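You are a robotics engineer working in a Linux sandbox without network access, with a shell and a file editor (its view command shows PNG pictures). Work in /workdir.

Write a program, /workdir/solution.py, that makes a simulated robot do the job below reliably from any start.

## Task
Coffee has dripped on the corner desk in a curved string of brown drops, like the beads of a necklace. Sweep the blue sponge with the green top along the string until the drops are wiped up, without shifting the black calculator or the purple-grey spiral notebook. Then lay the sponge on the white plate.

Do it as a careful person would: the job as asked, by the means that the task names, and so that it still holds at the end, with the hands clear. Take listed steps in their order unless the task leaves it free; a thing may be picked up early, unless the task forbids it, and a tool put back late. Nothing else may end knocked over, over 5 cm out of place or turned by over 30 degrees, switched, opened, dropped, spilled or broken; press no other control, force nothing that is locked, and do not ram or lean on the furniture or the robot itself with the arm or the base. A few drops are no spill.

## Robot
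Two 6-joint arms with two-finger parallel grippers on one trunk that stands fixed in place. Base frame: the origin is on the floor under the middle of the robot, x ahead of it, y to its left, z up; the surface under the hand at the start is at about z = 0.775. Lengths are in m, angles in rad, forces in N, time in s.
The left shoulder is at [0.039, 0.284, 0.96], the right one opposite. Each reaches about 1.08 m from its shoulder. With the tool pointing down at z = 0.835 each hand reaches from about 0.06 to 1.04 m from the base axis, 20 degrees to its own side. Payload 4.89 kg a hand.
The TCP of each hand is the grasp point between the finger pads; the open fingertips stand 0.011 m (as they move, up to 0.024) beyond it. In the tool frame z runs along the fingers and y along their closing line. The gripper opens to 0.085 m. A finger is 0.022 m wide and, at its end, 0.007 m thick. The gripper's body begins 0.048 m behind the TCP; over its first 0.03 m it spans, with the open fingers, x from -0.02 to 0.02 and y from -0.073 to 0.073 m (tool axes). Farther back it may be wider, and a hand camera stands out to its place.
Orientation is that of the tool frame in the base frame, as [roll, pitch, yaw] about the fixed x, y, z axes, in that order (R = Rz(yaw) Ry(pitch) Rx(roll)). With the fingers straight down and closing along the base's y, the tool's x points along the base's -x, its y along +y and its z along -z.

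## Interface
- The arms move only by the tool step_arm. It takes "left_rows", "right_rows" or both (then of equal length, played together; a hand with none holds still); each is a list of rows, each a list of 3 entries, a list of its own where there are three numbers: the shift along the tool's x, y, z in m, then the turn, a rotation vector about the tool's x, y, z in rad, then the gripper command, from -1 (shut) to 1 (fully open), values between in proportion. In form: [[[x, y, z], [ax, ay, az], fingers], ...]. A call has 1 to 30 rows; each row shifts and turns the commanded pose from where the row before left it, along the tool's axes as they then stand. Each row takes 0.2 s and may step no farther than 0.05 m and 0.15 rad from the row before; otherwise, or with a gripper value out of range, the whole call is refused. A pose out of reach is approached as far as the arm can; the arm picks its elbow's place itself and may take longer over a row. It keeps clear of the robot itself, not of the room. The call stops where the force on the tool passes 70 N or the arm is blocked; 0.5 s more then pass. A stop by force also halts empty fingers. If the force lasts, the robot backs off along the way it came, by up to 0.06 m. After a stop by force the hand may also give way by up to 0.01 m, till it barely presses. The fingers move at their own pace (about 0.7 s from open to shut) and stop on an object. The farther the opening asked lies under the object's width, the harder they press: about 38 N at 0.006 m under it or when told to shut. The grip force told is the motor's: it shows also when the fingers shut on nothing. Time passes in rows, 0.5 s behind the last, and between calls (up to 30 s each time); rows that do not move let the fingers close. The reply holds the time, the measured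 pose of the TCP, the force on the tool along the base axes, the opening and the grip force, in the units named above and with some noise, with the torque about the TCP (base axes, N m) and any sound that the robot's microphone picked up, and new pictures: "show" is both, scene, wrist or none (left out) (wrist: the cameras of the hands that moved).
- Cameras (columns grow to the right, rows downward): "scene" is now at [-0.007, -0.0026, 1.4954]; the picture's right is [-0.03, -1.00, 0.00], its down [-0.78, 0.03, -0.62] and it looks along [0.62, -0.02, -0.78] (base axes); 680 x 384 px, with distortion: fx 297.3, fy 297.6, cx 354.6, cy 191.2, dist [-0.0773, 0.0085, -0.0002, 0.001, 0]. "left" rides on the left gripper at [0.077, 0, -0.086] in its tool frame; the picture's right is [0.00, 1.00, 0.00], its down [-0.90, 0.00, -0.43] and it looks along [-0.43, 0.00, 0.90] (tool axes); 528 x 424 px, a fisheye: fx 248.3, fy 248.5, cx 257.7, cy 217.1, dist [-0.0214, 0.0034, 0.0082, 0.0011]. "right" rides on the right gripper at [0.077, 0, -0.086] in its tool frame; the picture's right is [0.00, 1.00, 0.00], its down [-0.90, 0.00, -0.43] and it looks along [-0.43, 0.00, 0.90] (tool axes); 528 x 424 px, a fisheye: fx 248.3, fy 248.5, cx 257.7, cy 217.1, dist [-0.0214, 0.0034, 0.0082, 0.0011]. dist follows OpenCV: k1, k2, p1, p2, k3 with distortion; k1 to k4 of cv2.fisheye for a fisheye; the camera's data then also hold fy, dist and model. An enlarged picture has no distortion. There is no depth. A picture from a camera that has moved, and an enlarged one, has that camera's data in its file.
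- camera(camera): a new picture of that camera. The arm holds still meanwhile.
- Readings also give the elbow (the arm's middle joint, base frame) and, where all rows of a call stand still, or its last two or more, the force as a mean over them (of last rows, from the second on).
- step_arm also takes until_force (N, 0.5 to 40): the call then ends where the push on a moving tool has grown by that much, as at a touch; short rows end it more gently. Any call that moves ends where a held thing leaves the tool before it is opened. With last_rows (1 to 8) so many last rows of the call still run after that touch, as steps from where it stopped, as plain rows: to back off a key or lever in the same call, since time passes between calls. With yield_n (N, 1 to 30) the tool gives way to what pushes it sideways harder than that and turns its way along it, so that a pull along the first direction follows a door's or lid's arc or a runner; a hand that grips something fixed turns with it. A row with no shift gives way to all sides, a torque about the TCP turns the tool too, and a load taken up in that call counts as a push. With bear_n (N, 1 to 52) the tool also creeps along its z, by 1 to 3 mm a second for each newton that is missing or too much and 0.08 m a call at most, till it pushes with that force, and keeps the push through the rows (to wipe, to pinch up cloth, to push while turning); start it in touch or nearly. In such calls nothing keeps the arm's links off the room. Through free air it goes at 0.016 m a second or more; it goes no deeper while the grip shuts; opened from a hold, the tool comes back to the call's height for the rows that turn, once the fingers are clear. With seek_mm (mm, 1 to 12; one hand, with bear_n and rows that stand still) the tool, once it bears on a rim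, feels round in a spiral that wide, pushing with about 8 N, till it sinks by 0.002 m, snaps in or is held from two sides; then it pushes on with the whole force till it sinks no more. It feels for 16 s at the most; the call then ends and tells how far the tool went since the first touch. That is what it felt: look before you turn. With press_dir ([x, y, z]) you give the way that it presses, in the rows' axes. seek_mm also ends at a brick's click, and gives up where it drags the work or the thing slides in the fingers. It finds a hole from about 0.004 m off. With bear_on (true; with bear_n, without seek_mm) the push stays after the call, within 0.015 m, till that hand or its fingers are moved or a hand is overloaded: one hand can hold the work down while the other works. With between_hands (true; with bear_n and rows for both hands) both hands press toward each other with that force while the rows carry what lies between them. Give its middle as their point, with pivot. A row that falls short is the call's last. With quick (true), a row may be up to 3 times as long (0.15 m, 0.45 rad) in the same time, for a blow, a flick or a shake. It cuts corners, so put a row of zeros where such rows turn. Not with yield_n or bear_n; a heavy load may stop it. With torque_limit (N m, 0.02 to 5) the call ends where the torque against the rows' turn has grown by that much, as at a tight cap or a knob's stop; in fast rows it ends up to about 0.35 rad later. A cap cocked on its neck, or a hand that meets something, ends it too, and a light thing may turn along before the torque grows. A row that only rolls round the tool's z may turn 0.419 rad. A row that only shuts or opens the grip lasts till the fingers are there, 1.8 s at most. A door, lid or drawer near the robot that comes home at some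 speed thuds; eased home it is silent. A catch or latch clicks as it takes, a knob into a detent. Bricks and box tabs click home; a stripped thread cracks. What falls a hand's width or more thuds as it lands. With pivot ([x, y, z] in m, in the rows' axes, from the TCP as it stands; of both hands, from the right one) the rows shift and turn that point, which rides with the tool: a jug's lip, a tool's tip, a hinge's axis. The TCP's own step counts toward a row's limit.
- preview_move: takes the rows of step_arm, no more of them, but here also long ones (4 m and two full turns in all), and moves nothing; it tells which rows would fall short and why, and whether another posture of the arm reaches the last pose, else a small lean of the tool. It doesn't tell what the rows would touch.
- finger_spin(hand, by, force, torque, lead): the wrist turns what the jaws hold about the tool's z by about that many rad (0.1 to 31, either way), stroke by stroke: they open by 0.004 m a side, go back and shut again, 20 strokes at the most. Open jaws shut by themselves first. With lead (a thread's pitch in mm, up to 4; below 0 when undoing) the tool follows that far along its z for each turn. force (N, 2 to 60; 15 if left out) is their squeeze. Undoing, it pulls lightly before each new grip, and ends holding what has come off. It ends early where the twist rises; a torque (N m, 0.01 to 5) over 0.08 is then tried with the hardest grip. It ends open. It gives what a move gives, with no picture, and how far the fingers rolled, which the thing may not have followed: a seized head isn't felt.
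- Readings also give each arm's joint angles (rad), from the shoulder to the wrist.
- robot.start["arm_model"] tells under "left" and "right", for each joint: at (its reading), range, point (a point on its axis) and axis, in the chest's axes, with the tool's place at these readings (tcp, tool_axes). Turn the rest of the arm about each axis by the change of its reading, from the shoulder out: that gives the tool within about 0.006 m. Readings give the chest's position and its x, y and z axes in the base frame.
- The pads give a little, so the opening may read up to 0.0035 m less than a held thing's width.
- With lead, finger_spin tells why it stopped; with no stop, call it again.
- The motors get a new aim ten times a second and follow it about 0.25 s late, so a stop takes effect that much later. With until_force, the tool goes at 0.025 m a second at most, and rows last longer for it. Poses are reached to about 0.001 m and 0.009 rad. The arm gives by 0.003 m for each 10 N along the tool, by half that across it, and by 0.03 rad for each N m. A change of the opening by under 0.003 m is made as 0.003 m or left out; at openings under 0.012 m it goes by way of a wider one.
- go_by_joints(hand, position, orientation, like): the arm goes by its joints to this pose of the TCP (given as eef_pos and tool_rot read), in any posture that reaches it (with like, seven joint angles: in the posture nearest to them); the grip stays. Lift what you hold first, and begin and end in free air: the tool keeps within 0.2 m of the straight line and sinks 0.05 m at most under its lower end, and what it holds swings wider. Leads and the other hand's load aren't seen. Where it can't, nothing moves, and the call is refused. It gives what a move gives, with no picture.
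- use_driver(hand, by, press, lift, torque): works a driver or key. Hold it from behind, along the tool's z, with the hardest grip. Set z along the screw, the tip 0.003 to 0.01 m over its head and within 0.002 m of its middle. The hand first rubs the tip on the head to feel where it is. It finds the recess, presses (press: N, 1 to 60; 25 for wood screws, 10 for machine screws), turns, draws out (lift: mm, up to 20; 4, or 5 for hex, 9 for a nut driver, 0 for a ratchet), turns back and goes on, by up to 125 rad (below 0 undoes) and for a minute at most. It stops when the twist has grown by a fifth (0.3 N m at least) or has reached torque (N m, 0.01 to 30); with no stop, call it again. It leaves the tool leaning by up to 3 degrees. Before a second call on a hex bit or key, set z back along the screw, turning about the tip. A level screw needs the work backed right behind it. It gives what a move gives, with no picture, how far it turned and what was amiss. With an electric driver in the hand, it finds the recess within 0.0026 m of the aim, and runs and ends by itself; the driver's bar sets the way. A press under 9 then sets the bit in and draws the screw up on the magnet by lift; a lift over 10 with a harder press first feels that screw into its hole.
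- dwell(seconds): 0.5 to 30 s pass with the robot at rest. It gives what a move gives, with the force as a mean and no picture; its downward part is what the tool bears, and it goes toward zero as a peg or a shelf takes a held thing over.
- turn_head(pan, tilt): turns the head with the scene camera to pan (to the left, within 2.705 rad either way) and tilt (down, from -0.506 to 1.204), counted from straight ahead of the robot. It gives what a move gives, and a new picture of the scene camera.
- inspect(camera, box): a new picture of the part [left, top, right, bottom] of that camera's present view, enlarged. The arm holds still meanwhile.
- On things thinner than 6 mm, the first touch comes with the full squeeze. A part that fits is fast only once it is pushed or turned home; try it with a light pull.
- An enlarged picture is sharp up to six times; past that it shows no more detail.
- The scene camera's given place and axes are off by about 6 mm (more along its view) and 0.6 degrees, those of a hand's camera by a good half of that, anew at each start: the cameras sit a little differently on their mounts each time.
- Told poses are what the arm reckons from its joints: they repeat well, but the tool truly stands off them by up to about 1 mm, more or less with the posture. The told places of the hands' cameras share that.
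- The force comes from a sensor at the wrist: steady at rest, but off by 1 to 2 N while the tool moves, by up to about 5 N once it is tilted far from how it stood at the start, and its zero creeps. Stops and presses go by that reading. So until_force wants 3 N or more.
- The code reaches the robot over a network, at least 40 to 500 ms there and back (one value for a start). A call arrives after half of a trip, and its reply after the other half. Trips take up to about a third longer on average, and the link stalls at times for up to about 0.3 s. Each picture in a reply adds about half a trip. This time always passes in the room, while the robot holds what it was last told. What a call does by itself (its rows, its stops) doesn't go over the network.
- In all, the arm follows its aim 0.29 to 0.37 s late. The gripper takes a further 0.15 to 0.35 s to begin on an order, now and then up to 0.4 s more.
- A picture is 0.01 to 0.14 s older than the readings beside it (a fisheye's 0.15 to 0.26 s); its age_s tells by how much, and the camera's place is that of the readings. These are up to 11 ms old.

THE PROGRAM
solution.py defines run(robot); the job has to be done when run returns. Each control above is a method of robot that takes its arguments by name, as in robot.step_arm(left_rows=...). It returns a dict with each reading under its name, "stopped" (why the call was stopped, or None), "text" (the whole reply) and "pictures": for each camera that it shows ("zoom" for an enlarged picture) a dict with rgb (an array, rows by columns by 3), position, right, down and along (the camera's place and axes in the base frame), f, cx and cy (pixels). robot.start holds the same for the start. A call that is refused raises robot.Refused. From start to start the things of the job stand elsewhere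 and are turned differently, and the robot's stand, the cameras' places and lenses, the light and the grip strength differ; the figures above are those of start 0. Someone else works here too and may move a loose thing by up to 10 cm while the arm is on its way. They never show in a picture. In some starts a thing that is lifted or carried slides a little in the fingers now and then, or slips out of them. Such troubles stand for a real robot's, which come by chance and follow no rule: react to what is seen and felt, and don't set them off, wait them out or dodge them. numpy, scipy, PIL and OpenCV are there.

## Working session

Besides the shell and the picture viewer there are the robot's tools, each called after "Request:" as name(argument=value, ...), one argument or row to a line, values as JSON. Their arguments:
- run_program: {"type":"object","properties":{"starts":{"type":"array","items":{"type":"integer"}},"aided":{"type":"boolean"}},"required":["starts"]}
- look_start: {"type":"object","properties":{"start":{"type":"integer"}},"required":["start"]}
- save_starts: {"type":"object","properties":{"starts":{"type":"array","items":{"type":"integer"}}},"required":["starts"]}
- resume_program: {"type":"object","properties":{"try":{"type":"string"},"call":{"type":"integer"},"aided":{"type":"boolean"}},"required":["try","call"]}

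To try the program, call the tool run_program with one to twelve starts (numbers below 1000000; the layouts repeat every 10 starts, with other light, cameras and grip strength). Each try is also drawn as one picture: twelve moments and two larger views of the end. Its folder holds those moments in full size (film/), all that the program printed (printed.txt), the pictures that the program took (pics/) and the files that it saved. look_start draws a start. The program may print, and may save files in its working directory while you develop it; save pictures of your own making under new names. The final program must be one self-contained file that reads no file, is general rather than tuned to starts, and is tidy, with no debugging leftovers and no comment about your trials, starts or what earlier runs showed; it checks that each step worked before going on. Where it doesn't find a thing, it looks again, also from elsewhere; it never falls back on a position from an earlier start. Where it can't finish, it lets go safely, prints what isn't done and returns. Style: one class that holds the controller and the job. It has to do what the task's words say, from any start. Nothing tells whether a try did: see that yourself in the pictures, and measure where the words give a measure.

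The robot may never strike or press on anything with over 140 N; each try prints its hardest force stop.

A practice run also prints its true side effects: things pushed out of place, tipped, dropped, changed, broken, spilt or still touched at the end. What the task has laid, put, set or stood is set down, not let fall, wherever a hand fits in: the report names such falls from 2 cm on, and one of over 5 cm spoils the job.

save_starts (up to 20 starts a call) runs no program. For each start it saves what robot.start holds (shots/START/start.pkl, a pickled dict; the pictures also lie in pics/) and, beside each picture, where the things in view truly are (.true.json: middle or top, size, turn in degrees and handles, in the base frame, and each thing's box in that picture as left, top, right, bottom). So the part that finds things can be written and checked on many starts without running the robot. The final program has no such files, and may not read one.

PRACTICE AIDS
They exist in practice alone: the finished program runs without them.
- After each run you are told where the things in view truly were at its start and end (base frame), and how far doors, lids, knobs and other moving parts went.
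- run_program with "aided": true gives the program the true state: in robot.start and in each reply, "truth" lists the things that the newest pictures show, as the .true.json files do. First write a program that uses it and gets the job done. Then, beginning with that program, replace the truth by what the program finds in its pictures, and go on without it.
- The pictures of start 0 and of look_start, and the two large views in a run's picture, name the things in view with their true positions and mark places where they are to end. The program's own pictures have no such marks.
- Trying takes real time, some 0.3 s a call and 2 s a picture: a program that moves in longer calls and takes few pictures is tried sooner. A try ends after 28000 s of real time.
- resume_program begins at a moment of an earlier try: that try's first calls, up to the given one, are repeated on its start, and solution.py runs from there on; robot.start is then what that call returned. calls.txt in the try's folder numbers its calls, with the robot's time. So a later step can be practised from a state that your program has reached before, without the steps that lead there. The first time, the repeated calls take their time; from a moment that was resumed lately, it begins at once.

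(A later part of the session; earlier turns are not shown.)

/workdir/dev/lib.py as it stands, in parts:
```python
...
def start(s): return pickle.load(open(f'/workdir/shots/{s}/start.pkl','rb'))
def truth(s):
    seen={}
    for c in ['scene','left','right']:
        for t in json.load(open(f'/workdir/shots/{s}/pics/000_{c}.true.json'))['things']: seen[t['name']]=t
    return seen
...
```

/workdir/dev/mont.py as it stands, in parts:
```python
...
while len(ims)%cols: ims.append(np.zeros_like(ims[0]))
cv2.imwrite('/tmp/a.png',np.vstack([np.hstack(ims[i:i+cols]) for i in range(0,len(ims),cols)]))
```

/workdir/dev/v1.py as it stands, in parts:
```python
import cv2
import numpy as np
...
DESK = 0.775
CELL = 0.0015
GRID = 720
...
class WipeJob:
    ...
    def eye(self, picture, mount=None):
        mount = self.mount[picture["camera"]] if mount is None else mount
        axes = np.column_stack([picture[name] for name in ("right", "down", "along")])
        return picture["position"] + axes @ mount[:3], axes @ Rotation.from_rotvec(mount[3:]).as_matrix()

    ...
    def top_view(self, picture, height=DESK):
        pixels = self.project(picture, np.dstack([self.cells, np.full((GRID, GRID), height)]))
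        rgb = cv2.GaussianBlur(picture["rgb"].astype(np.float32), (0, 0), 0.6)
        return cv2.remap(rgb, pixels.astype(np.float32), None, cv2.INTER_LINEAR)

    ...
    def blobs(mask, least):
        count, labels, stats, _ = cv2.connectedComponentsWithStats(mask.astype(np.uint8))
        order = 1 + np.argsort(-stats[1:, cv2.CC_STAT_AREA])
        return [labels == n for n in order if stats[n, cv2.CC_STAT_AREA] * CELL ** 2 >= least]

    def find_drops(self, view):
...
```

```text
truly, parts that move: blind slat eight turns from 0 (shut) to 68 (open) degrees: 50 at the start, 50 to 50 on the way, 50 at the end; blind slat nine turns from 0 (shut) to 68 (open) degrees: 50 at the start, 50 to 50 on the way, 50 at the end; blind slat seven turns from 0 (shut) to 68 (open) degrees: 50 at the start, 50 to 50 on the way, 50 at the end; blind slat ten turns from 0 (shut) to 68 (open) degrees: 50 at the start, 50 to 50 on the way, 50 at the end; blind slat six turns from 0 (shut) to 68 (open) degrees: 50 at the start, 50 to 50 on the way, 50 at the end; blind slat eleven turns from 0 (shut) to 68 (open) degrees: 50 at the start, 50 to 50 on the way, 50 at the end; blind slat five turns from 0 (shut) to 68 (open) degrees: 50 at the start, 50 to 50 on the way, 50 at the end; blind slat twelve turns from 0 (shut) to 68 (open) degrees: 50 at the start, 50 to 50 on the way, 50 at the end
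[219, 159, 475, 301]
cant 0
down 27.5 [0.9147, 0.2229, 0.8059] F [0.6, -0.6, 0.4] w 0.0852 0.1 None
{'name': 'sponge', 'centre': [0.918, 0.223, 0.791], 'corners': [[0.965, 0.195, 0.792], [0.962, 0.255, 0.804], [0.872, 0.25, 0.778], [0.875, 0.191, 0.778]], 'top_z': 0.807}
shut 30.4 [0.9146, 0.2226, 0.8089] F [-0.2, -0.6, 4.2] w 0.0444 6.5 None
lift 32.2 [0.9148, 0.2229, 0.8484] F [0.5, -0.5, 0.0] w 0.0439 5.7 None
touch 37.2 [0.7556, 0.0653, 0.8125] F [0.7, 0.2, 1.3] w 0.0439 6.3 stopped in row 4 (left hand): the force on the tool changed by as much as was asked; the commanded pose now lies on the row's line, as far along as the tool got
bear 39.4 [0.7558, 0.0651, 0.809] F [0.4, -0.3, 4.3] w 0.0444 6.8 None
{'name': 'sponge', 'centre': [0.76, 0.063, 0.791], 'corners': [[0.789, 0.018, 0.779], [0.813, 0.074, 0.779], [0.732, 0.109, 0.779], [0.708, 0.052, 0.779]], 'top_z': 0.807}
lift 41.2 [0.7563, 0.0662, 0.8479] F [0.9, -0.1, 0.3] w 0.0439 5.3 None
[0.599, -0.098, 0.785] [0.599, -0.098, 0.785]
over 43.9 [0.5992, -0.0988, 0.8506] F [0.7, -0.4, 0.1] w 0.0439 5.3 None
[0.599, -0.098, 0.785]
set 48.2 [0.5989, -0.0979, 0.818] F [0.6, 0.3, 1.8] w 0.0439 5.4 stopped in row 6 (left hand): the force on the tool changed by as much as was asked; the commanded pose now lies on the row's line, as far along as the tool got

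start 23: the program ran to its end; ended at 56 s after 38 calls; force stops 0; side effects: spare sponge3 was laid on the spill, not wiped over it; picture: runs/004_start23/film.png
truly, at the start (base frame, m): sponge middle [0.877, 0.228, 0.791]; side plate middle [0.737, -0.184, 0.785], turned 83.0 degrees; calculator middle [1.016, -0.102, 0.793], turned -52.0 degrees; spiral notebook middle [1.165, 0.154, 0.781], turned 111.0 degrees; small frame middle [0.916, -0.306, 0.842], turned -150.0 degrees; blind slat ten middle [0.891, -0.576, 1.09], turned to 50.0 degrees (shut 0.0, open 68.0); blind slat eleven middle [0.891, -0.576, 1.133], turned to 50.0 degrees (shut 0.0, open 68.0); blind slat nine middle [0.891, -0.576, 1.046], turned to 50.0 degrees (shut 0.0, open 68.0); card holder middle [0.895, -0.399, 0.8], turned -150.0 degrees; blind slat twelve middle [0.891, -0.576, 1.176], turned to 50.0 degrees (shut 0.0, open 68.0); blind slat eight middle [0.891, -0.576, 1.003], turned to 50.0 degrees (shut 0.0, open 68.0)
truly, at the end (base frame, m): sponge middle [0.741, -0.186, 0.797]; side plate middle [0.737, -0.184, 0.785], turned 83.0 degrees; calculator middle [1.016, -0.102, 0.793], turned -52.0 degrees; spiral notebook middle [1.165, 0.154, 0.781], turned 111.0 degrees; small frame middle [0.916, -0.306, 0.842], turned -150.0 degrees; calculator clear key middle [0.935, -0.111, 0.791], slid to -0.0 (shut 0.0, open 0.003); calculator zero key middle [0.952, -0.134, 0.791], slid to -0.0 (shut 0.0, open 0.003); calculator one key middle [0.957, -0.093, 0.795], slid to -0.0 (shut 0.0, open 0.003); calculator equals key middle [0.97, -0.156, 0.791], slid to -0.0 (shut 0.0, open 0.003); calculator two key middle [0.975, -0.116, 0.795], slid to -0.0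 (shut 0.0, open 0.003); calculator four key middle [0.98, -0.075, 0.799], slid to -0.0 (shut 0.0, open 0.003); calculator plus key middle [0.988, -0.179, 0.791], slid to -0.0 (shut 0.0, open 0.003); calculator three key middle [0.993, -0.139, 0.795], slid to -0.0 (shut 0.0, open 0.003); calculator five key middle [0.998, -0.098, 0.799], slid to -0.0 (shut 0.0, open 0.003); card holder middle [0.895, -0.399, 0.8], turned -150.0 degrees; calculator minus key middle [1.011, -0.162, 0.795], slid to -0.0 (shut 0.0, open 0.003)
truly, parts that move: blind slat ten turns from 0 (shut) to 68 (open) degrees: 50 at the start, 50 to 50 on the way, 50 at the end; blind slat eleven turns from 0 (shut) to 68 (open) degrees: 50 at the start, 50 to 50 on the way, 50 at the end; blind slat nine turns from 0 (shut) to 68 (open) degrees: 50 at the start, 50 to 50 on the way, 50 at the end; blind slat twelve turns from 0 (shut) to 68 (open) degrees: 50 at the start, 50 to 50 on the way, 50 at the end; blind slat eight turns from 0 (shut) to 68 (open) degrees: 50 at the start, 50 to 50 on the way, 50 at the end; calculator seven key slides from 0 (shut) to 3 (open) mm: -0 at the start, -0 to -0 on the way, -0 at the end; calculator four key slides from 0 (shut) to 3 (open) mm: -0 at the start, -0 to -0 on the way, -0 at the end; calculator one key slides from 0 (shut) to 3 (open) mm: -0 at the start, -0 to -0 on the way, -0 at the end
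[227, 152, 464, 281]
cant 0
down 26.0 [0.8758, 0.2248, 0.8056] F [1.0, 0.1, 1.4] w 0.0853 0.0 None
{'name': 'sponge', 'centre': [0.877, 0.228, 0.791], 'corners': [[0.893, 0.177, 0.778], [0.918, 0.263, 0.778], [0.86, 0.279, 0.792], [0.836, 0.193, 0.804]], 'top_z': 0.807}
shut 28.4 [0.8761, 0.2236, 0.8087] F [0.4, 0.3, 5.6] w 0.0444 7.2 None
lift 30.3 [0.8759, 0.2254, 0.8478] F [1.5, -0.2, 0.8] w 0.0436 5.2 None
touch 37.4 [0.8131, 0.0706, 0.8125] F [-0.6, -0.4, 1.8] w 0.044 6.3 stopped in row 4 (left hand): the force on the tool changed by as much as was asked; the commanded pose now lies on the row's line, as far along as the tool got
bear 39.5 [0.8131, 0.0706, 0.8086] F [-1.3, 0.1, 4.7] w 0.0444 7.4 None
{'name': 'sponge', 'centre': [0.817, 0.069, 0.791], 'corners': [[0.846, 0.024, 0.779], [0.87, 0.08, 0.778], [0.789, 0.114, 0.779], [0.765, 0.058, 0.779]], 'top_z': 0.807}
lift 41.5 [0.8126, 0.0705, 0.8479] F [-0.8, -0.2, 0.1] w 0.0436 5.5 None
[0.737, -0.184, 0.785] [0.737, -0.184, 0.785]
over 44.5 [0.7371, -0.1844, 0.8502] F [-0.8, -0.3, 0.4] w 0.0436 5.9 None
[0.737, -0.184, 0.785]
set 49.0 [0.7375, -0.1836, 0.8175] F [-0.5, -0.5, 1.6] w 0.044 6.2 stopped in row 6 (left hand): the force on the tool changed by as much as was asked; the commanded pose now lies on the row's line, as far along as the tool got

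start 24: the program ran to its end; ended at 47 s after 38 calls; force stops 0; side effects: spare sponge3 was laid on the spill, not wiped over it; picture: runs/004_start24/film.png
truly, at the start (base frame, m): sponge middle [0.853, 0.175, 0.791]; side plate middle [0.684, -0.138, 0.785], turned -118.0 degrees; calculator middle [0.988, -0.03, 0.793], turned -37.0 degrees; spiral notebook middle [1.137, 0.11, 0.781], turned -119.0 degrees; small frame middle [0.881, -0.342, 0.842], turned -150.0 degrees; card holder middle [0.859, -0.435, 0.8], turned -150.0 degrees; calculator clear key middle [0.911, -0.06, 0.791], slid to -0.0 (shut 0.0, open 0.003); calculator zero key middle [0.934, -0.077, 0.791], slid to -0.0 (shut 0.0, open 0.003)
truly, at the end (base frame, m): sponge middle [0.687, -0.14, 0.797]; side plate middle [0.684, -0.138, 0.785], turned -118.0 degrees; calculator middle [0.988, -0.03, 0.793], turned -37.0 degrees; spiral notebook middle [1.137, 0.11, 0.781], turned -119.0 degrees; calculator clear key middle [0.911, -0.06, 0.791], slid to -0.0 (shut 0.0, open 0.003); small frame middle [0.881, -0.342, 0.842], turned -150.0 degrees; calculator one key middle [0.929, -0.037, 0.795], slid to -0.0 (shut 0.0, open 0.003); calculator zero key middle [0.934, -0.077, 0.791], slid to -0.0 (shut 0.0, open 0.003); calculator two key middle [0.952, -0.054, 0.795], slid to -0.0 (shut 0.0, open 0.003); calculator four key middle [0.946, -0.014, 0.799], slid to -0.0 (shut 0.0, open 0.003); calculator five key middle [0.969, -0.031, 0.799], slid to -0.0 (shut 0.0, open 0.003); calculator three key middle [0.975, -0.072, 0.795], slid to -0.0 (shut 0.0, open 0.003); calculator seven key middle [0.963, 0.009, 0.803], slid to -0.0 (shut 0.0, open 0.003); calculator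 six key middle [0.992, -0.049, 0.799], slid to -0.0 (shut 0.0, open 0.003); calculator eight key middle [0.986, -0.008, 0.803], slid to -0.0 (shut 0.0, open 0.003); calculator minus key middle [0.998, -0.089, 0.795], slid to -0.0 (shut 0.0, open 0.003)
truly, parts that move: calculator clear key slides from 0 (shut) to 3 (open) mm: -0 at the start, -0 to -0 on the way, -0 at the end; calculator zero key slides from 0 (shut) to 3 (open) mm: -0 at the start, -0 to -0 on the way, -0 at the end; calculator seven key slides from 0 (shut) to 3 (open) mm: -0 at the start, -0 to -0 on the way, -0 at the end; calculator four key slides from 0 (shut) to 3 (open) mm: -0 at the start, -0 to -0 on the way, -0 at the end; calculator one key slides from 0 (shut) to 3 (open) mm: -0 at the start, -0 to -0 on the way, -0 at the end; calculator eight key slides from 0 (shut) to 3 (open) mm: -0 at the start, -0 to -0 on the way, -0 at the end; calculator five key slides from 0 (shut) to 3 (open) mm: -0 at the start, -0 to -0 on the way, -0 at the end; calculator two key slides from 0 (shut) to 3 (open) mm: -0 at the start, -0 to -0 on the way, -0 at the end
[236, 152, 473, 281]
cant 0
down 22.2 [0.8493, 0.1738, 0.8055] F [0.4, -0.3, -1.0] w 0.085 0.0 None
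{'name': 'sponge', 'centre': [0.853, 0.175, 0.791], 'corners': [[0.907, 0.168, 0.804], [0.88, 0.222, 0.778], [0.8, 0.181, 0.778], [0.827, 0.128, 0.778]], 'top_z': 0.807}
shut 24.9 [0.8504, 0.1734, 0.809] F [0.2, -0.5, 3.1] w 0.0441 6.9 None
lift 26.5 [0.8494, 0.1735, 0.8477] F [0.3, -0.1, -1.2] w 0.0437 5.7 None
touch 31.4 [0.8078, 0.0449, 0.8114] F [0.1, -0.2, 1.0] w 0.0437 6.0 stopped in row 5 (left hand): the force on the tool changed by as much as was asked; the commanded pose now lies on the row's line, as far along as the tool got
bear 33.5 [0.808, 0.0448, 0.8086] F [-0.5, -0.1, 4.1] w 0.0441 7.4 None
{'name': 'sponge', 'centre': [0.812, 0.043, 0.791], 'corners': [[0.841, -0.003, 0.779], [0.865, 0.054, 0.779], [0.784, 0.088, 0.779], [0.76, 0.032, 0.779]], 'top_z': 0.807}
lift 35.0 [0.807, 0.0454, 0.8468] F [0.4, -0.3, -0.7] w 0.0437 6.0 None
[0.684, -0.138, 0.785] [0.684, -0.138, 0.785]
over 37.4 [0.6836, -0.1376, 0.8498] F [0.2, -0.1, -0.6] w 0.0437 5.9 None
[0.684, -0.138, 0.785]
set 41.2 [0.6842, -0.1382, 0.8175] F [-0.1, -0.1, 0.5] w 0.0437 6.7 stopped in row 6 (left hand): the force on the tool changed by as much as was asked; the commanded pose now lies on the row's line, as far along as the tool got

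start 25: the program ran to its end; ended at 52 s after 38 calls; force stops 0; side effects: spare sponge3 was laid on the spill, not wiped over it; picture: runs/004_start25/film.png
truly, at the start (base frame, m): sponge middle [0.95, 0.133, 0.791]; side plate middle [0.762, -0.176, 0.785], turned -152.0 degrees; calculator middle [1.064, -0.194, 0.793], turned -135.0 degrees; spiral notebook middle [1.104, 0.026, 0.781], turned -145.0 degrees; small frame middle [0.952, -0.342, 0.842], turned -150.0 degrees
truly, at the end (base frame, m): sponge middle [0.765, -0.179, 0.797]; side plate middle [0.762, -0.176, 0.785], turned -152.0 degrees; calculator middle [1.064, -0.194, 0.793], turned -135.0 degrees; spiral notebook middle [1.104, 0.026, 0.781], turned -145.0 degrees; small frame middle [0.952, -0.342, 0.842], turned -150.0 degrees; calculator plus key middle [0.984, -0.176, 0.791], slid to -0.0 (shut 0.0, open 0.003); calculator equals key middle [1.005, -0.155, 0.791], slid to -0.0 (shut 0.0, open 0.003); calculator minus key middle [1.005, -0.196, 0.795], slid to -0.0 (shut 0.0, open 0.003); calculator three key middle [1.025, -0.176, 0.795], slid to -0.0 (shut 0.0, open 0.003); calculator zero key middle [1.025, -0.135, 0.791], slid to -0.0 (shut 0.0, open 0.003); calculator times key middle [1.025, -0.217, 0.799], slid to -0.0 (shut 0.0, open 0.003); calculator two key middle [1.046, -0.155, 0.795], slid to -0.0 (shut 0.0, open 0.003); calculator six key middle [1.045, -0.196, 0.799], slid to -0.0 (shut 0.0, open 0.003); calculator clear key middle [1.046, -0.114, 0.791], slid to -0.0 (shut 0.0, open 0.003); calculator divide key middle [1.045, -0.237, 0.803], slid to -0.0 (shut 0.0, open 0.003); calculator five key middle [1.066, -0.176, 0.799], slid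 to -0.0 (shut 0.0, open 0.003)
truly, parts that move: calculator zero key slides from 0 (shut) to 3 (open) mm: -0 at the start, -0 to -0 on the way, -0 at the end; calculator clear key slides from 0 (shut) to 3 (open) mm: -0 at the start, -0 to -0 on the way, -0 at the end; calculator equals key slides from 0 (shut) to 3 (open) mm: -0 at the start, -0 to -0 on the way, -0 at the end; calculator plus key slides from 0 (shut) to 3 (open) mm: -0 at the start, -0 to -0 on the way, -0 at the end; calculator two key slides from 0 (shut) to 3 (open) mm: -0 at the start, -0 to -0 on the way, -0 at the end; calculator one key slides from 0 (shut) to 3 (open) mm: -0 at the start, -0 to -0 on the way, -0 at the end; calculator three key slides from 0 (shut) to 3 (open) mm: -0 at the start, -0 to -0 on the way, -0 at the end; calculator minus key slides from 0 (shut) to 3 (open) mm: -0 at the start, -0 to -0 on the way, -0 at the end
[229, 141, 483, 274]
cant -0.1
down 24.1 [0.9474, 0.1305, 0.8082] F [-0.4, -0.1, 0.4] w 0.0853 0.1 None
{'name': 'sponge', 'centre': [0.95, 0.133, 0.791], 'corners': [[0.95, 0.079, 0.792], [1.0, 0.154, 0.804], [0.95, 0.187, 0.778], [0.901, 0.113, 0.778]], 'top_z': 0.807}
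shut 26.9 [0.9464, 0.1305, 0.8101] F [-1.3, -0.4, 3.6] w 0.044 7.1 None
lift 28.7 [0.9477, 0.1308, 0.8508] F [-0.1, -0.3, -0.4] w 0.0436 5.9 None
touch 34.8 [0.8572, 0.0406, 0.813] F [0.6, -0.5, 0.4] w 0.0436 6.0 stopped in row 3 (left hand): the force on the tool changed by as much as was asked; the commanded pose now lies on the row's line, as far along as the tool got
bear 36.9 [0.8572, 0.0403, 0.8092] F [1.3, -0.4, 3.9] w 0.044 7.6 None
{'name': 'sponge', 'centre': [0.861, 0.036, 0.791], 'corners': [[0.889, -0.01, 0.779], [0.914, 0.046, 0.778], [0.833, 0.082, 0.778], [0.808, 0.025, 0.779]], 'top_z': 0.807}
lift 38.7 [0.8577, 0.0418, 0.8469] F [0.8, 0.0, -1.4] w 0.0436 5.3 None
[0.762, -0.176, 0.785] [0.762, -0.176, 0.785]
over 41.5 [0.7613, -0.1768, 0.8502] F [0.8, -0.7, -1.1] w 0.0432 5.7 None
[0.762, -0.176, 0.785]
set 45.7 [0.7627, -0.1754, 0.82] F [0.6, -0.9, -0.7] w 0.0436 5.6 stopped in row 5 (left hand): the force on the tool changed by as much as was asked; the commanded pose now lies on the row's line, as far along as the tool got

start 26: the program ran to its end; ended at 42 s after 38 calls; force stops 0; side effects: spare sponge3 was laid on the spill, not wiped over it; picture: runs/004_start26/film.png
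truly, at the start (base frame, m): sponge middle [0.765, 0.195, 0.791]; side plate middle [0.613, -0.076, 0.785], turned -167.0 degrees; calculator middle [0.987, -0.016, 0.793], turned 141.0 degrees; spiral notebook middle [1.129, 0.189, 0.781], turned -91.0 degrees; small frame middle [0.881, -0.271, 0.842], turned -150.0 degrees; card holder middle [0.859, -0.364, 0.8], turned -150.0 degrees
truly, at the end (base frame, m): sponge middle [0.617, -0.079, 0.797]; side plate middle [0.613, -0.076, 0.785], turned -167.0 degrees; calculator middle [0.987, -0.016, 0.793], turned 141.0 degrees; spiral notebook middle [1.129, 0.189, 0.781], turned -91.0 degrees; small frame middle [0.881, -0.271, 0.842], turned -150.0 degrees; right pedestal top drawer middle [0.781, -0.006, 0.619], slid to 0.0 (shut 0.0, open 0.332); calculator times key middle [0.961, 0.021, 0.799], slid to -0.0 (shut 0.0, open 0.003)
truly, parts that move: calculator times key slides from 0 (shut) to 3 (open) mm: -0 at the start, -0 to -0 on the way, -0 at the end; calculator divide key slides from 0 (shut) to 3 (open) mm: -0 at the start, -0 to -0 on the way, -0 at the end; calculator minus key slides from 0 (shut) to 3 (open) mm: -0 at the start, -0 to -0 on the way, -0 at the end; calculator plus key slides from 0 (shut) to 3 (open) mm: -0 at the start, -0 to -0 on the way, -0 at the end; calculator six key slides from 0 (shut) to 3 (open) mm: -0 at the start, -0 to -0 on the way, -0 at the end; calculator nine key slides from 0 (shut) to 3 (open) mm: -0 at the start, -0 to -0 on the way, -0 at the end; calculator three key slides from 0 (shut) to 3 (open) mm: -0 at the start, -0 to -0 on the way, -0 at the end; calculator equals key slides from 0 (shut) to 3 (open) mm: -0 at the start, -0 to -0 on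 the way, -0 at the end
[218, 155, 448, 280]
cant 0
down 21.5 [0.763, 0.1922, 0.8067] F [-0.5, -1.0, 0.8] w 0.085 0.0 None
{'name': 'sponge', 'centre': [0.765, 0.195, 0.791], 'corners': [[0.762, 0.141, 0.792], [0.816, 0.213, 0.778], [0.768, 0.249, 0.792], [0.714, 0.178, 0.804]], 'top_z': 0.807}
shut 23.1 [0.7632, 0.1918, 0.8081] F [-0.9, -1.5, 4.6] w 0.0437 7.6 None
lift 24.2 [0.7621, 0.1928, 0.8483] F [-0.5, -1.0, -0.2] w 0.0433 5.7 None
touch 29.0 [0.8048, 0.1089, 0.8112] F [-0.8, -0.3, 0.8] w 0.0437 6.7 stopped in row 4 (left hand): the force on the tool changed by as much as was asked; the commanded pose now lies on the row's line, as far along as the tool got
bear 30.9 [0.8049, 0.1085, 0.8078] F [-0.7, -0.3, 4.5] w 0.0437 7.2 None
{'name': 'sponge', 'centre': [0.809, 0.107, 0.791], 'corners': [[0.837, 0.061, 0.779], [0.862, 0.117, 0.778], [0.781, 0.152, 0.779], [0.756, 0.096, 0.779]], 'top_z': 0.807}
lift 32.0 [0.8037, 0.1085, 0.8468] F [-0.2, -0.5, -1.0] w 0.0433 6.1 None
[0.613, -0.076, 0.785] [0.613, -0.076, 0.785]
over 34.2 [0.6113, -0.0753, 0.8506] F [0.1, 0.0, -0.9] w 0.0433 6.0 None
[0.613, -0.076, 0.785]
set 37.1 [0.6135, -0.0761, 0.8177] F [-0.2, 0.1, 0.6] w 0.0437 6.2 stopped in row 6 (left hand): the force on the tool changed by as much as was asked; the commanded pose now lies on the row's line, as far along as the tool got

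start 27: the program ran to its end; ended at 56 s after 38 calls; force stops 0; side effects: spare sponge3 was laid on the spill, not wiped over it; picture: runs/004_start27/film.png
truly, at the start (base frame, m): sponge middle [0.94, 0.206, 0.791]; side plate middle [0.721, -0.194, 0.785], turned 16.0 degrees; calculator middle [1.095, -0.112, 0.793], turned 171.0 degrees; spiral notebook middle [1.191, 0.162, 0.781], turned 47.0 degrees; small frame middle [0.916, -0.306, 0.842], turned -150.0 degrees
truly, at the end (base frame, m): sponge middle [0.725, -0.195, 0.797]; side plate middle [0.721, -0.194, 0.785], turned 16.0 degrees; calculator middle [1.095, -0.112, 0.793], turned 171.0 degrees; spiral notebook middle [1.191, 0.162, 0.781], turned 47.0 degrees; small frame middle [0.916, -0.306, 0.842], turned -150.0 degrees; card holder middle [0.894, -0.4, 0.8], turned -150.0 degrees; calculator times key middle [1.054, -0.093, 0.799], slid to -0.0 (shut 0.0, open 0.003); right pedestal top drawer middle [0.816, -0.041, 0.619], slid to 0.0 (shut 0.0, open 0.332); calculator minus key middle [1.058, -0.065, 0.795], slid to -0.0 (shut 0.0, open 0.003)
truly, parts that move: calculator plus key slides from 0 (shut) to 3 (open) mm: -0 at the start, -0 to -0 on the way, -0 at the end; calculator minus key slides from 0 (shut) to 3 (open) mm: -0 at the start, -0 to -0 on the way, -0 at the end; calculator times key slides from 0 (shut) to 3 (open) mm: -0 at the start, -0 to -0 on the way, -0 at the end; calculator equals key slides from 0 (shut) to 3 (open) mm: -0 at the start, -0 to -0 on the way, -0 at the end; calculator divide key slides from 0 (shut) to 3 (open) mm: -0 at the start, -0 to -0 on the way, -0 at the end; calculator three key slides from 0 (shut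) to 3 (open) mm: -0 at the start, -0 to -0 on the way, -0 at the end; calculator six key slides from 0 (shut) to 3 (open) mm: -0 at the start, -0 to -0 on the way, -0 at the end; calculator nine key slides from 0 (shut) to 3 (open) mm: -0 at the start, -0 to -0 on the way, -0 at the end
[228, 151, 467, 280]
cant 0
down 25.8 [0.9372, 0.2044, 0.8058] F [0.0, 0.6, 1.4] w 0.0852 0.1 None
{'name': 'sponge', 'centre': [0.94, 0.206, 0.791], 'corners': [[0.994, 0.204, 0.792], [0.963, 0.255, 0.778], [0.887, 0.209, 0.778], [0.918, 0.158, 0.778]], 'top_z': 0.807}
shut 28.3 [0.937, 0.204, 0.8085] F [-0.2, -0.2, 4.9] w 0.0437 7.3 None
lift 30.3 [0.9371, 0.2045, 0.8491] F [0.6, 0.4, 0.3] w 0.0432 5.8 None
touch 36.0 [0.8149, 0.0643, 0.811] F [-0.2, 0.0, 3.0] w 0.0437 6.7 stopped in row 4 (left hand): the force on the tool changed by as much as was asked; the commanded pose now lies on the row's line, as far along as the tool got
bear 38.3 [0.8146, 0.0643, 0.8093] F [-0.4, 0.5, 4.5] w 0.0437 7.4 None
{'name': 'sponge', 'centre': [0.819, 0.063, 0.791], 'corners': [[0.848, 0.018, 0.779], [0.872, 0.075, 0.779], [0.791, 0.109, 0.779], [0.767, 0.052, 0.779]], 'top_z': 0.807}
lift 40.4 [0.8146, 0.0642, 0.8481] F [-0.2, 0.5, 0.6] w 0.0432 5.8 None
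[0.721, -0.194, 0.785] [0.721, -0.194, 0.785]
over 43.5 [0.721, -0.1938, 0.8505] F [-0.3, 0.6, 0.7] w 0.0432 6.2 None
[0.721, -0.194, 0.785]
set 48.3 [0.7213, -0.1943, 0.8174] F [-0.5, -0.1, 3.0] w 0.0437 6.7 stopped in row 6 (left hand): the force on the tool changed by as much as was asked; the commanded pose now lies on the row's line, as far along as the tool got

start 28: the program ran to its end; ended at 46 s after 38 calls; force stops 0; side effects: spare sponge3 was laid on the spill, not wiped over it; picture: runs/004_start28/film.png
truly, at the start (base frame, m): sponge middle [0.904, 0.145, 0.791]; side plate middle [0.662, -0.226, 0.785], turned -58.0 degrees; calculator middle [1.053, -0.083, 0.793], turned 128.0 degrees; spiral notebook middle [1.138, 0.105, 0.781], turned 51.0 degrees; small frame middle [0.916, -0.377, 0.842], turned -150.0 degrees; card holder middle [0.895, -0.47, 0.8], turned -150.0 degrees; blind slat ten middle [0.891, -0.647, 1.09], turned to 50.0 degrees (shut 0.0, open 68.0); blind slat nine middle [0.891, -0.647, 1.046], turned to 50.0 degrees (shut 0.0, open 68.0); blind slat eleven middle [0.891, -0.647, 1.133], turned to 50.0 degrees (shut 0.0, open 68.0); blind slat eight middle [0.891, -0.647, 1.003], turned to 50.0 degrees (shut 0.0, open 68.0)
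truly, at the end (base frame, m): sponge middle [0.665, -0.228, 0.797]; side plate middle [0.662, -0.226, 0.785], turned -58.0 degrees; calculator middle [1.053, -0.083, 0.793], turned 128.0 degrees; spiral notebook middle [1.138, 0.105, 0.781], turned 51.0 degrees; small frame middle [0.916, -0.377, 0.842], turned -150.0 degrees; card holder middle [0.895, -0.47, 0.8], turned -150.0 degrees; right pedestal top drawer middle [0.816, -0.112, 0.619], slid to 0.0 (shut 0.0, open 0.332)
truly, parts that move: blind slat ten turns from 0 (shut) to 68 (open) degrees: 50 at the start, 50 to 50 on the way, 50 at the end; blind slat nine turns from 0 (shut) to 68 (open) degrees: 50 at the start, 50 to 50 on the way, 50 at the end; blind slat eleven turns from 0 (shut) to 68 (open) degrees: 50 at the start, 50 to 50 on the way, 50 at the end; blind slat eight turns from 0 (shut) to 68 (open) degrees: 50 at the start, 50 to 50 on the way, 50 at the end; calculator divide key slides from 0 (shut) to 3 (open) mm: -0 at the start, -0 to -0 on the way, -0 at the end; calculator nine key slides from 0 (shut) to 3 (open) mm: -0 at the start, -0 to -0 on the way, -0 at the end; calculator times key slides from 0 (shut) to 3 (open) mm: -0 at the start, -0 to -0 on the way, -0 at the end; calculator six key slides from 0 (shut) to 3 (open) mm: -0 at the start, -0 to -0 on the way, -0 at the end
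[263, 152, 485, 271]
cant 0
down 20.9 [0.9021, 0.1482, 0.8057] F [-0.2, -0.2, 0.1] w 0.0851 0.1 None
{'name': 'sponge', 'centre': [0.904, 0.145, 0.791], 'corners': [[0.951, 0.119, 0.778], [0.911, 0.199, 0.804], [0.857, 0.172, 0.778], [0.898, 0.092, 0.778]], 'top_z': 0.807}
shut 23.6 [0.9031, 0.1482, 0.8088] F [-0.5, 0.8, 3.7] w 0.0439 7.3 None
lift 25.1 [0.902, 0.1483, 0.8483] F [0.1, 0.0, -0.3] w 0.0436 6.0 None
touch 29.7 [0.8284, -0.0125, 0.8108] F [-0.1, -0.8, 1.7] w 0.0436 6.7 stopped in row 4 (left hand): the force on the tool changed by as much as was asked; the commanded pose now lies on the row's line, as far along as the tool got
bear 31.6 [0.8282, -0.0129, 0.8076] F [0.2, 0.1, 4.4] w 0.0439 7.5 None
{'name': 'sponge', 'centre': [0.833, -0.015, 0.791], 'corners': [[0.861, -0.061, 0.779], [0.885, -0.004, 0.778], [0.804, 0.03, 0.778], [0.78, -0.027, 0.779]], 'top_z': 0.807}
lift 33.2 [0.8282, -0.0126, 0.8477] F [0.6, -0.2, -0.4] w 0.0436 6.2 None
[0.662, -0.226, 0.785] [0.662, -0.226, 0.785]
over 35.7 [0.662, -0.2263, 0.85] F [0.2, -0.4, 0.5] w 0.0436 5.9 None
[0.662, -0.226, 0.785]
set 39.6 [0.6625, -0.2257, 0.8174] F [-0.2, -0.2, 1.7] w 0.0436 6.3 stopped in row 6 (left hand): the force on the tool changed by as much as was asked; the commanded pose now lies on the row's line, as far along as the tool got

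start 29: the program ran to its end; ended at 44 s after 38 calls; force stops 0; side effects: spare sponge3 was laid on the spill, not wiped over it; picture: runs/004_start29/film.png
truly, at the start (base frame, m): sponge middle [0.886, 0.202, 0.791]; side plate middle [0.711, -0.207, 0.785], turned 42.0 degrees; calculator middle [0.977, -0.088, 0.793], turned -137.0 degrees; spiral notebook middle [1.101, 0.084, 0.781], turned 0.0 degrees; small frame middle [0.916, -0.306, 0.842], turned -150.0 degrees; calculator plus key middle [0.897, -0.067, 0.791], slid to -0.0 (shut 0.0, open 0.003); calculator minus key middle [0.917, -0.088, 0.795], slid to -0.0 (shut 0.0, open 0.003); calculator times key middle [0.937, -0.109, 0.799], slid to -0.0 (shut 0.0, open 0.003)
truly, at the end (base frame, m): sponge middle [0.714, -0.209, 0.797]; side plate middle [0.711, -0.207, 0.785], turned 42.0 degrees; calculator middle [0.977, -0.088, 0.793], turned -137.0 degrees; spiral notebook middle [1.101, 0.084, 0.781], turned 0.0 degrees; small frame middle [0.916, -0.306, 0.842], turned -150.0 degrees; calculator plus key middle [0.897, -0.067, 0.791], slid to -0.0 (shut 0.0, open 0.003); calculator minus key middle [0.917, -0.088, 0.795], slid to -0.0 (shut 0.0, open 0.003); calculator times key middle [0.937, -0.109, 0.799], slid to -0.0 (shut 0.0, open 0.003); calculator divide key middle [0.956, -0.13, 0.803], slid to -0.0 (shut 0.0, open 0.003); calculator equals key middle [0.919, -0.048, 0.791], slid to -0.0 (shut 0.0, open 0.003); calculator three key middle [0.938, -0.069, 0.795], slid to -0.0 (shut 0.0, open 0.003); calculator six key middle [0.958, -0.089, 0.799], slid to -0.0 (shut 0.0, open 0.003); calculator nine key middle [0.977, -0.11, 0.803], slid to -0.0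 (shut 0.0, open 0.003); card holder middle [0.894, -0.4, 0.8], turned -150.0 degrees; calculator zero key middle [0.94, -0.028, 0.791], slid to -0.0 (shut 0.0, open 0.003); calculator two key middle [0.959, -0.049, 0.795], slid to -0.0 (shut 0.0, open 0.003)
truly, parts that move: calculator plus key slides from 0 (shut) to 3 (open) mm: -0 at the start, -0 to -0 on the way, -0 at the end; calculator minus key slides from 0 (shut) to 3 (open) mm: -0 at the start, -0 to -0 on the way, -0 at the end; calculator times key slides from 0 (shut) to 3 (open) mm: -0 at the start, -0 to -0 on the way, -0 at the end; calculator clear key slides from 0 (shut) to 3 (open) mm: -0 at the start, -0 to -0 on the way, -0 at the end; calculator zero key slides from 0 (shut) to 3 (open) mm: -0 at the start, -0 to -0 on the way, -0 at the end; calculator equals key slides from 0 (shut) to 3 (open) mm: -0 at the start, -0 to -0 on the way, -0 at the end; calculator one key slides from 0 (shut) to 3 (open) mm: -0 at the start, -0 to -0 on the way, -0 at the end; calculator two key slides from 0 (shut) to 3 (open) mm: -0 at the start, -0 to -0 on the way, -0 at the end
[207, 144, 476, 288]
cant 0
down 19.9 [0.8835, 0.1989, 0.8054] F [0.2, 0.6, 0.7] w 0.0852 0.0 None
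{'name': 'sponge', 'centre': [0.886, 0.202, 0.791], 'corners': [[0.878, 0.148, 0.778], [0.938, 0.215, 0.792], [0.894, 0.255, 0.778], [0.834, 0.188, 0.778]], 'top_z': 0.807}
shut 22.2 [0.8839, 0.1989, 0.8091] F [-0.8, -0.7, 4.6] w 0.0432 7.5 None
lift 24.0 [0.883, 0.1998, 0.8484] F [-0.3, 0.5, 0.6] w 0.0436 5.4 None
touch 28.7 [0.8276, 0.0777, 0.8129] F [0.2, 0.9, 1.6] w 0.0428 6.4 stopped in row 4 (left hand): the force on the tool changed by as much as was asked; the commanded pose now lies on the row's line, as far along as the tool got
bear 31.2 [0.8277, 0.0777, 0.8095] F [0.7, 0.4, 4.7] w 0.0432 7.3 None
{'name': 'sponge', 'centre': [0.832, 0.075, 0.791], 'corners': [[0.86, 0.03, 0.779], [0.885, 0.086, 0.779], [0.804, 0.121, 0.779], [0.78, 0.064, 0.779]], 'top_z': 0.807}
lift 32.5 [0.8266, 0.0781, 0.8479] F [0.4, 0.6, -0.1] w 0.0428 5.8 None
[0.711, -0.207, 0.785] [0.711, -0.207, 0.785]
over 34.9 [0.7111, -0.2066, 0.8495] F [0.7, 1.6, 0.2] w 0.0428 5.8 None
[0.711, -0.207, 0.785]
set 38.1 [0.7112, -0.2065, 0.8193] F [0.2, 0.4, 1.5] w 0.0428 6.6 stopped in row 5 (left hand): the force on the tool changed by as much as was asked; the commanded pose now lies on the row's line, as far along as the tool got
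```

```bash
cd /workdir/dev; cat >> v1.py <<'E'

    def outline(self, mask):
        contours, _ = cv2.findContours(mask.astype(np.uint8), cv2.RETR_EXTERNAL, cv2.CHAIN_APPROX_NONE)
        return self.origin + CELL * np.vstack(contours)[:, 0, ::-1]

    @staticmethod
    def distance(mask):
        outside, inside = (cv2.distanceTransform(m.astype(np.uint8), cv2.DIST_L2, 0) for m in (~mask, mask))
        return CELL * np.where(mask, 0.5 - inside, np.minimum(outside, GRID) - 0.5)

    def sample(self, layer, points):
        index = np.moveaxis((points - self.origin) / CELL, -1, 0)
        return ndimage.map_coordinates(layer, index, order=1, mode="nearest")

    def recast(self, picture, points, mount, new_mount):
        """Where desk points that were mapped with one mount error lie with another."""
        (place, axes), (new_place, new_axes) = self.eye(picture, mount), self.eye(picture, new_mount)
        rays = (np.column_stack([points, np.full(len(points), DESK)]) - place) @ axes @ new_axes.T
        return new_place[:2] + rays[:, :2] * (DESK - new_place[2]) / rays[:, 2:]

    def calibrate_hand(self, pictures):
        told = self.mount[self.hand]
        masks = [self.find_drops(self.top_view(p)) for p in pictures]
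        views = [(p, self.outline(m)[::2], self.distance(m)) for p, m in zip(pictures, masks) if m.any()]
        spread = np.repeat([0.004, 0.007], 3)

        def misfit(guess):
            gaps = []
            for (p, edge, _), (q, _, field) in itertools.permutations(views, 2):
                seen = self.recast(q, self.recast(p, edge, told, guess * spread), guess * spread, told)
                gaps.append((self.sample(field, seen) + CELL / 2) / 0.001)
            return np.concatenate([0.2 * np.arcsinh(g) for g in gaps] + [guess])
        fit = optimize.least_squares(misfit, told / spread, diff_step=None, x_scale=1.0)
        self.mount[self.hand] = fit.x * spread
        return fit

    def calibrate_scene(self, picture, stain):
        told = self.mount["scene"]
        mask = self.find_drops(self.top_view(picture))
        edge, field = self.outline(mask), self.distance(stain)
        spread = np.repeat([0.007, 0.012], 3)
        shift = self.cells[stain].mean(0) - self.cells[mask].mean(0)
        rough = lambda guess: np.r_[(self.recast(picture, edge, told, guess * spread) - edge - shift).mean(0) / 0.001, guess]
        fine = lambda guess: np.r_[0.3 * np.arcsinh((self.sample(field, self.recast(picture, edge, told, guess * spread)) + CELL / 2) / 0.001), guess]
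        fit = optimize.least_squares(fine, optimize.least_squares(rough, told / spread).x)
        self.mount["scene"] = fit.x * spread
        return fit
E
sed -i 's/^import cv2/import itertools\n\nimport cv2/' v1.py
cat > t5.py <<'E'
from lib import *
from v1 import *
import types,time
off={0:(0,0),1:(-1,1),2:(-.5,.5),3:(.5,.5),4:(0,0),5:(1,0),6:(0,1),7:(.5,.5),8:(.5,-.5),9:(.5,.5)}
def green(j,p):
    v=j.top_view(p,0.807);r,g,b=np.moveaxis(v,-1,0);m=j.blobs((g>1.25*r)&(g>1.1*b),1e-3)[0]
    (x,y),(w,h),a=cv2.minAreaRect(j.cells[m].astype(np.float32));return np.array([x,y]),w,h
ims=[]
for s in range(20,30):
    D=pickle.load(open(f'../runs/004_start{s}/data.pkl','rb'))
    j=WipeJob(types.SimpleNamespace(start=start(s%10)))
    V=[D[f'v{i}'] for i in range(3)];o=0.0707*np.array(off[s%10])
    T=truth(s%10);tr=np.array(T['sponge']['centre'][:2])
    cs=lambda p:np.round(1000*(j.cells[j.find_drops(j.top_view(p))].mean(0)-o-[0.81,0.01]),1)
    print(s,'before',*[cs(p) for p in V],cs(D['zoom0']),'sponge',np.round(1000*(green(j,D['hover0'])[0]-tr),1))
    t=time.time();f=j.calibrate_hand(V)
    st=sum(j.find_drops(j.top_view(p)).astype(int) for p in V)>=2
    g=j.calibrate_scene(D['zoom0'],st);t=time.time()-t
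    G=green(j,D['hover0'])
    print('   after',*[cs(p) for p in V],cs(D['zoom0']),'sponge',np.round(1000*(G[0]-tr),1),np.round(G[1:],4),np.round(f.x,1),round(f.cost,1),np.round(g.x,1),round(g.cost,1),round(t,1))
E
python3 t5.py
```

```text
20 before [1.4 4.1] [2.7 2.1] [2.6 3. ] [ 9.6 23.3] sponge [-0.7 -0.1]
   after [0.4 2.2] [0.3 2.5] [1.1 2.4] [0.2 2.3] sponge [-1.9 -2.2] [0.0926 0.0617] [-0.3 -0.4 -0.2 -0.1 -0.1 -0. ] 6.1 [ 0.7  0.  -0.2 -0.4  1.2 -0.6] 5.4 0.7
21 before [ 2.8 -2.2] [-2.4 -0.9] [-0.  -1.3] [-7.4  0.7] sponge [-1.5 -1.4]
   after [0.9 1.9] [0.8 2.1] [1.1 2.8] [0.8 2. ] sponge [0.1 1.8] [0.0624 0.0965] [ 0.6  0.  -0.1  0.3  0.9  0.2] 10.0 [-0.1 -0.2  0.2  0.3 -0.   0.1] 7.4 0.7
22 before [ 0.5 -0.1] [-3.   1.6] [-1.3  0.2] [ 0.6 -0.9] sponge [-3.4 -2.7]
   after [-0.   2.9] [-0.2  2.9] [-0.1  3. ] [-0.5  2.4] sponge [-3.2  0.3] [0.0929 0.0613] [ 0.7  0.1 -0.  -0.1  0.1  0. ] 5.8 [-0.1 -0.   0.1 -0.1 -0.2 -0.1] 9.1 0.6
23 before [-1.7  4.7] [1.8 4.3] [0.1 5.3] [-14.2   3.5] sponge [-3.8 -3.2]
   after [-0.3  2.4] [-0.   2.7] [-0.2  2.5] [-0.5  2.2] sponge [-0.8 -4. ] [0.0948 0.0622] [-0.6  0.1  0.1 -0.  -0.1 -0.1] 6.5 [-0.  -0.3  0.7  0.5  0.1  0. ] 4.9 0.6
24 before [ 1.8 -1.4] [-4.  -0.7] [-1.4 -1.6] [16.1 12.9] sponge [ 0.1 -5.2]
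   after [-0.8  2.4] [-0.6  2.8] [-0.8  3. ] [0.5 5.3] sponge [-2.6 -2. ] [0.0946 0.0631] [ 0.9 -0.   0.   0.5  0.3  0.3] 6.8 [ 0.3  0.3  0.  -0.6  0.4  0.3] 10.9 0.8
25 before [-0.9  0.8] [-1.6  1.9] [-0.8  1. ] [-4.8  9.1] sponge [-1.9 -4.2]
   after [-1.3  1.9] [-0.9  2.6] [-0.9  2. ] [-0.8  2.1] sponge [-2.7 -3.9] [0.0911 0.0612] [ 0.2 -0.  -0.  -0.   0.   0. ] 6.2 [ 0.1 -0.2  0.7  0.1  0.5 -0.2] 7.3 0.6
26 before [-0.4  4.5] [2.8 2.7] [2.1 4.2] [13.   6.1] sponge [-4.5 -2.7]
   after [-0.   1.8] [0.  1.5] [0.5 1.7] [0.1 1.6] sponge [-2.8 -4.6] [0.0898 0.0606] [-0.6 -0.1 -0.2 -0.  -0.  -0.1] 7.0 [-0.   0.1  1.3 -0.6  0.2 -0.1] 13.6 0.6
27 before [-5.2  4.8] [1.  6.5] [-2.4  6.6] [-12.   -2.4] sponge [-7.7  0. ]
   after [-1.4  1.7] [-1.3  2.1] [-1.2  2. ] [-1.2  2.2] sponge [-3.1 -2.4] [0.0934 0.0623] [-1.   0.5  0.2 -0.2 -0.1 -0. ] 4.7 [-0.1 -0.2  0.4  0.4 -0.3 -0.2] 5.5 0.7
28 before [5.  6.4] [ 3.6 -0.5] [5.3 3.3] [ 1.9 -8.5] sponge [ 1.9 -0.5]
   after [-0.3  3.4] [0.1 4. ] [-0.1  3.9] [-0.2  3.7] sponge [-2.  5.] [0.0604 0.0926] [-0.3 -1.2 -0.3  0.3  0.2  0. ] 7.2 [-0.4  0.   0.4 -0.1 -0.7  0.1] 4.8 0.7
29 before [1.3 3.6] [1.1 2.3] [2.3 2.7] [ 0.7 11.4] sponge [-1.  -0.8]
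   after [-0.1  2.8] [0.2 3.6] [0.7 3. ] [-0.2  3. ] sponge [-2.1 -2.3] [0.0922 0.0613] [-0.  -0.4 -0.1 -0.1 -0.  -0.1] 8.4 [ 0.2 -0.   0.3 -0.   0.5 -0. ] 16.2 0.5
```

```bash
cd /workdir/dev; cat > t6.py <<'E'
from lib import *
from v1 import *
import types,time
ims=[]
for s,n in zip(range(20,30),['zoom2','zoom3','zoom4','zoom2','zoom0','zoom2','zoom2','zoom4','zoom5','zoom1']):
    D=pickle.load(open(f'../runs/004_start{s}/data.pkl','rb'))
    j=WipeJob(types.SimpleNamespace(start=start(s%10)))
    for k in (n,'v2'):
        v=j.top_view(D[k])[80:-120,120:-120][::-1,::-1,::-1].astype(np.uint8).copy()
        cv2.putText(v,f'{s} {k}',(5,20),0,0.7,(0,0,255),2);ims.append(cv2.resize(v,None,fx=.8,fy=.8,interpolation=cv2.INTER_AREA))
ims=ims[0::2]+ims[1::2]
cv2.imwrite('/tmp/a.png',np.vstack([np.hstack(ims[i:i+5]) for i in range(0,20,5)]))
E
python3 t6.py
```

```text
(no output)
```

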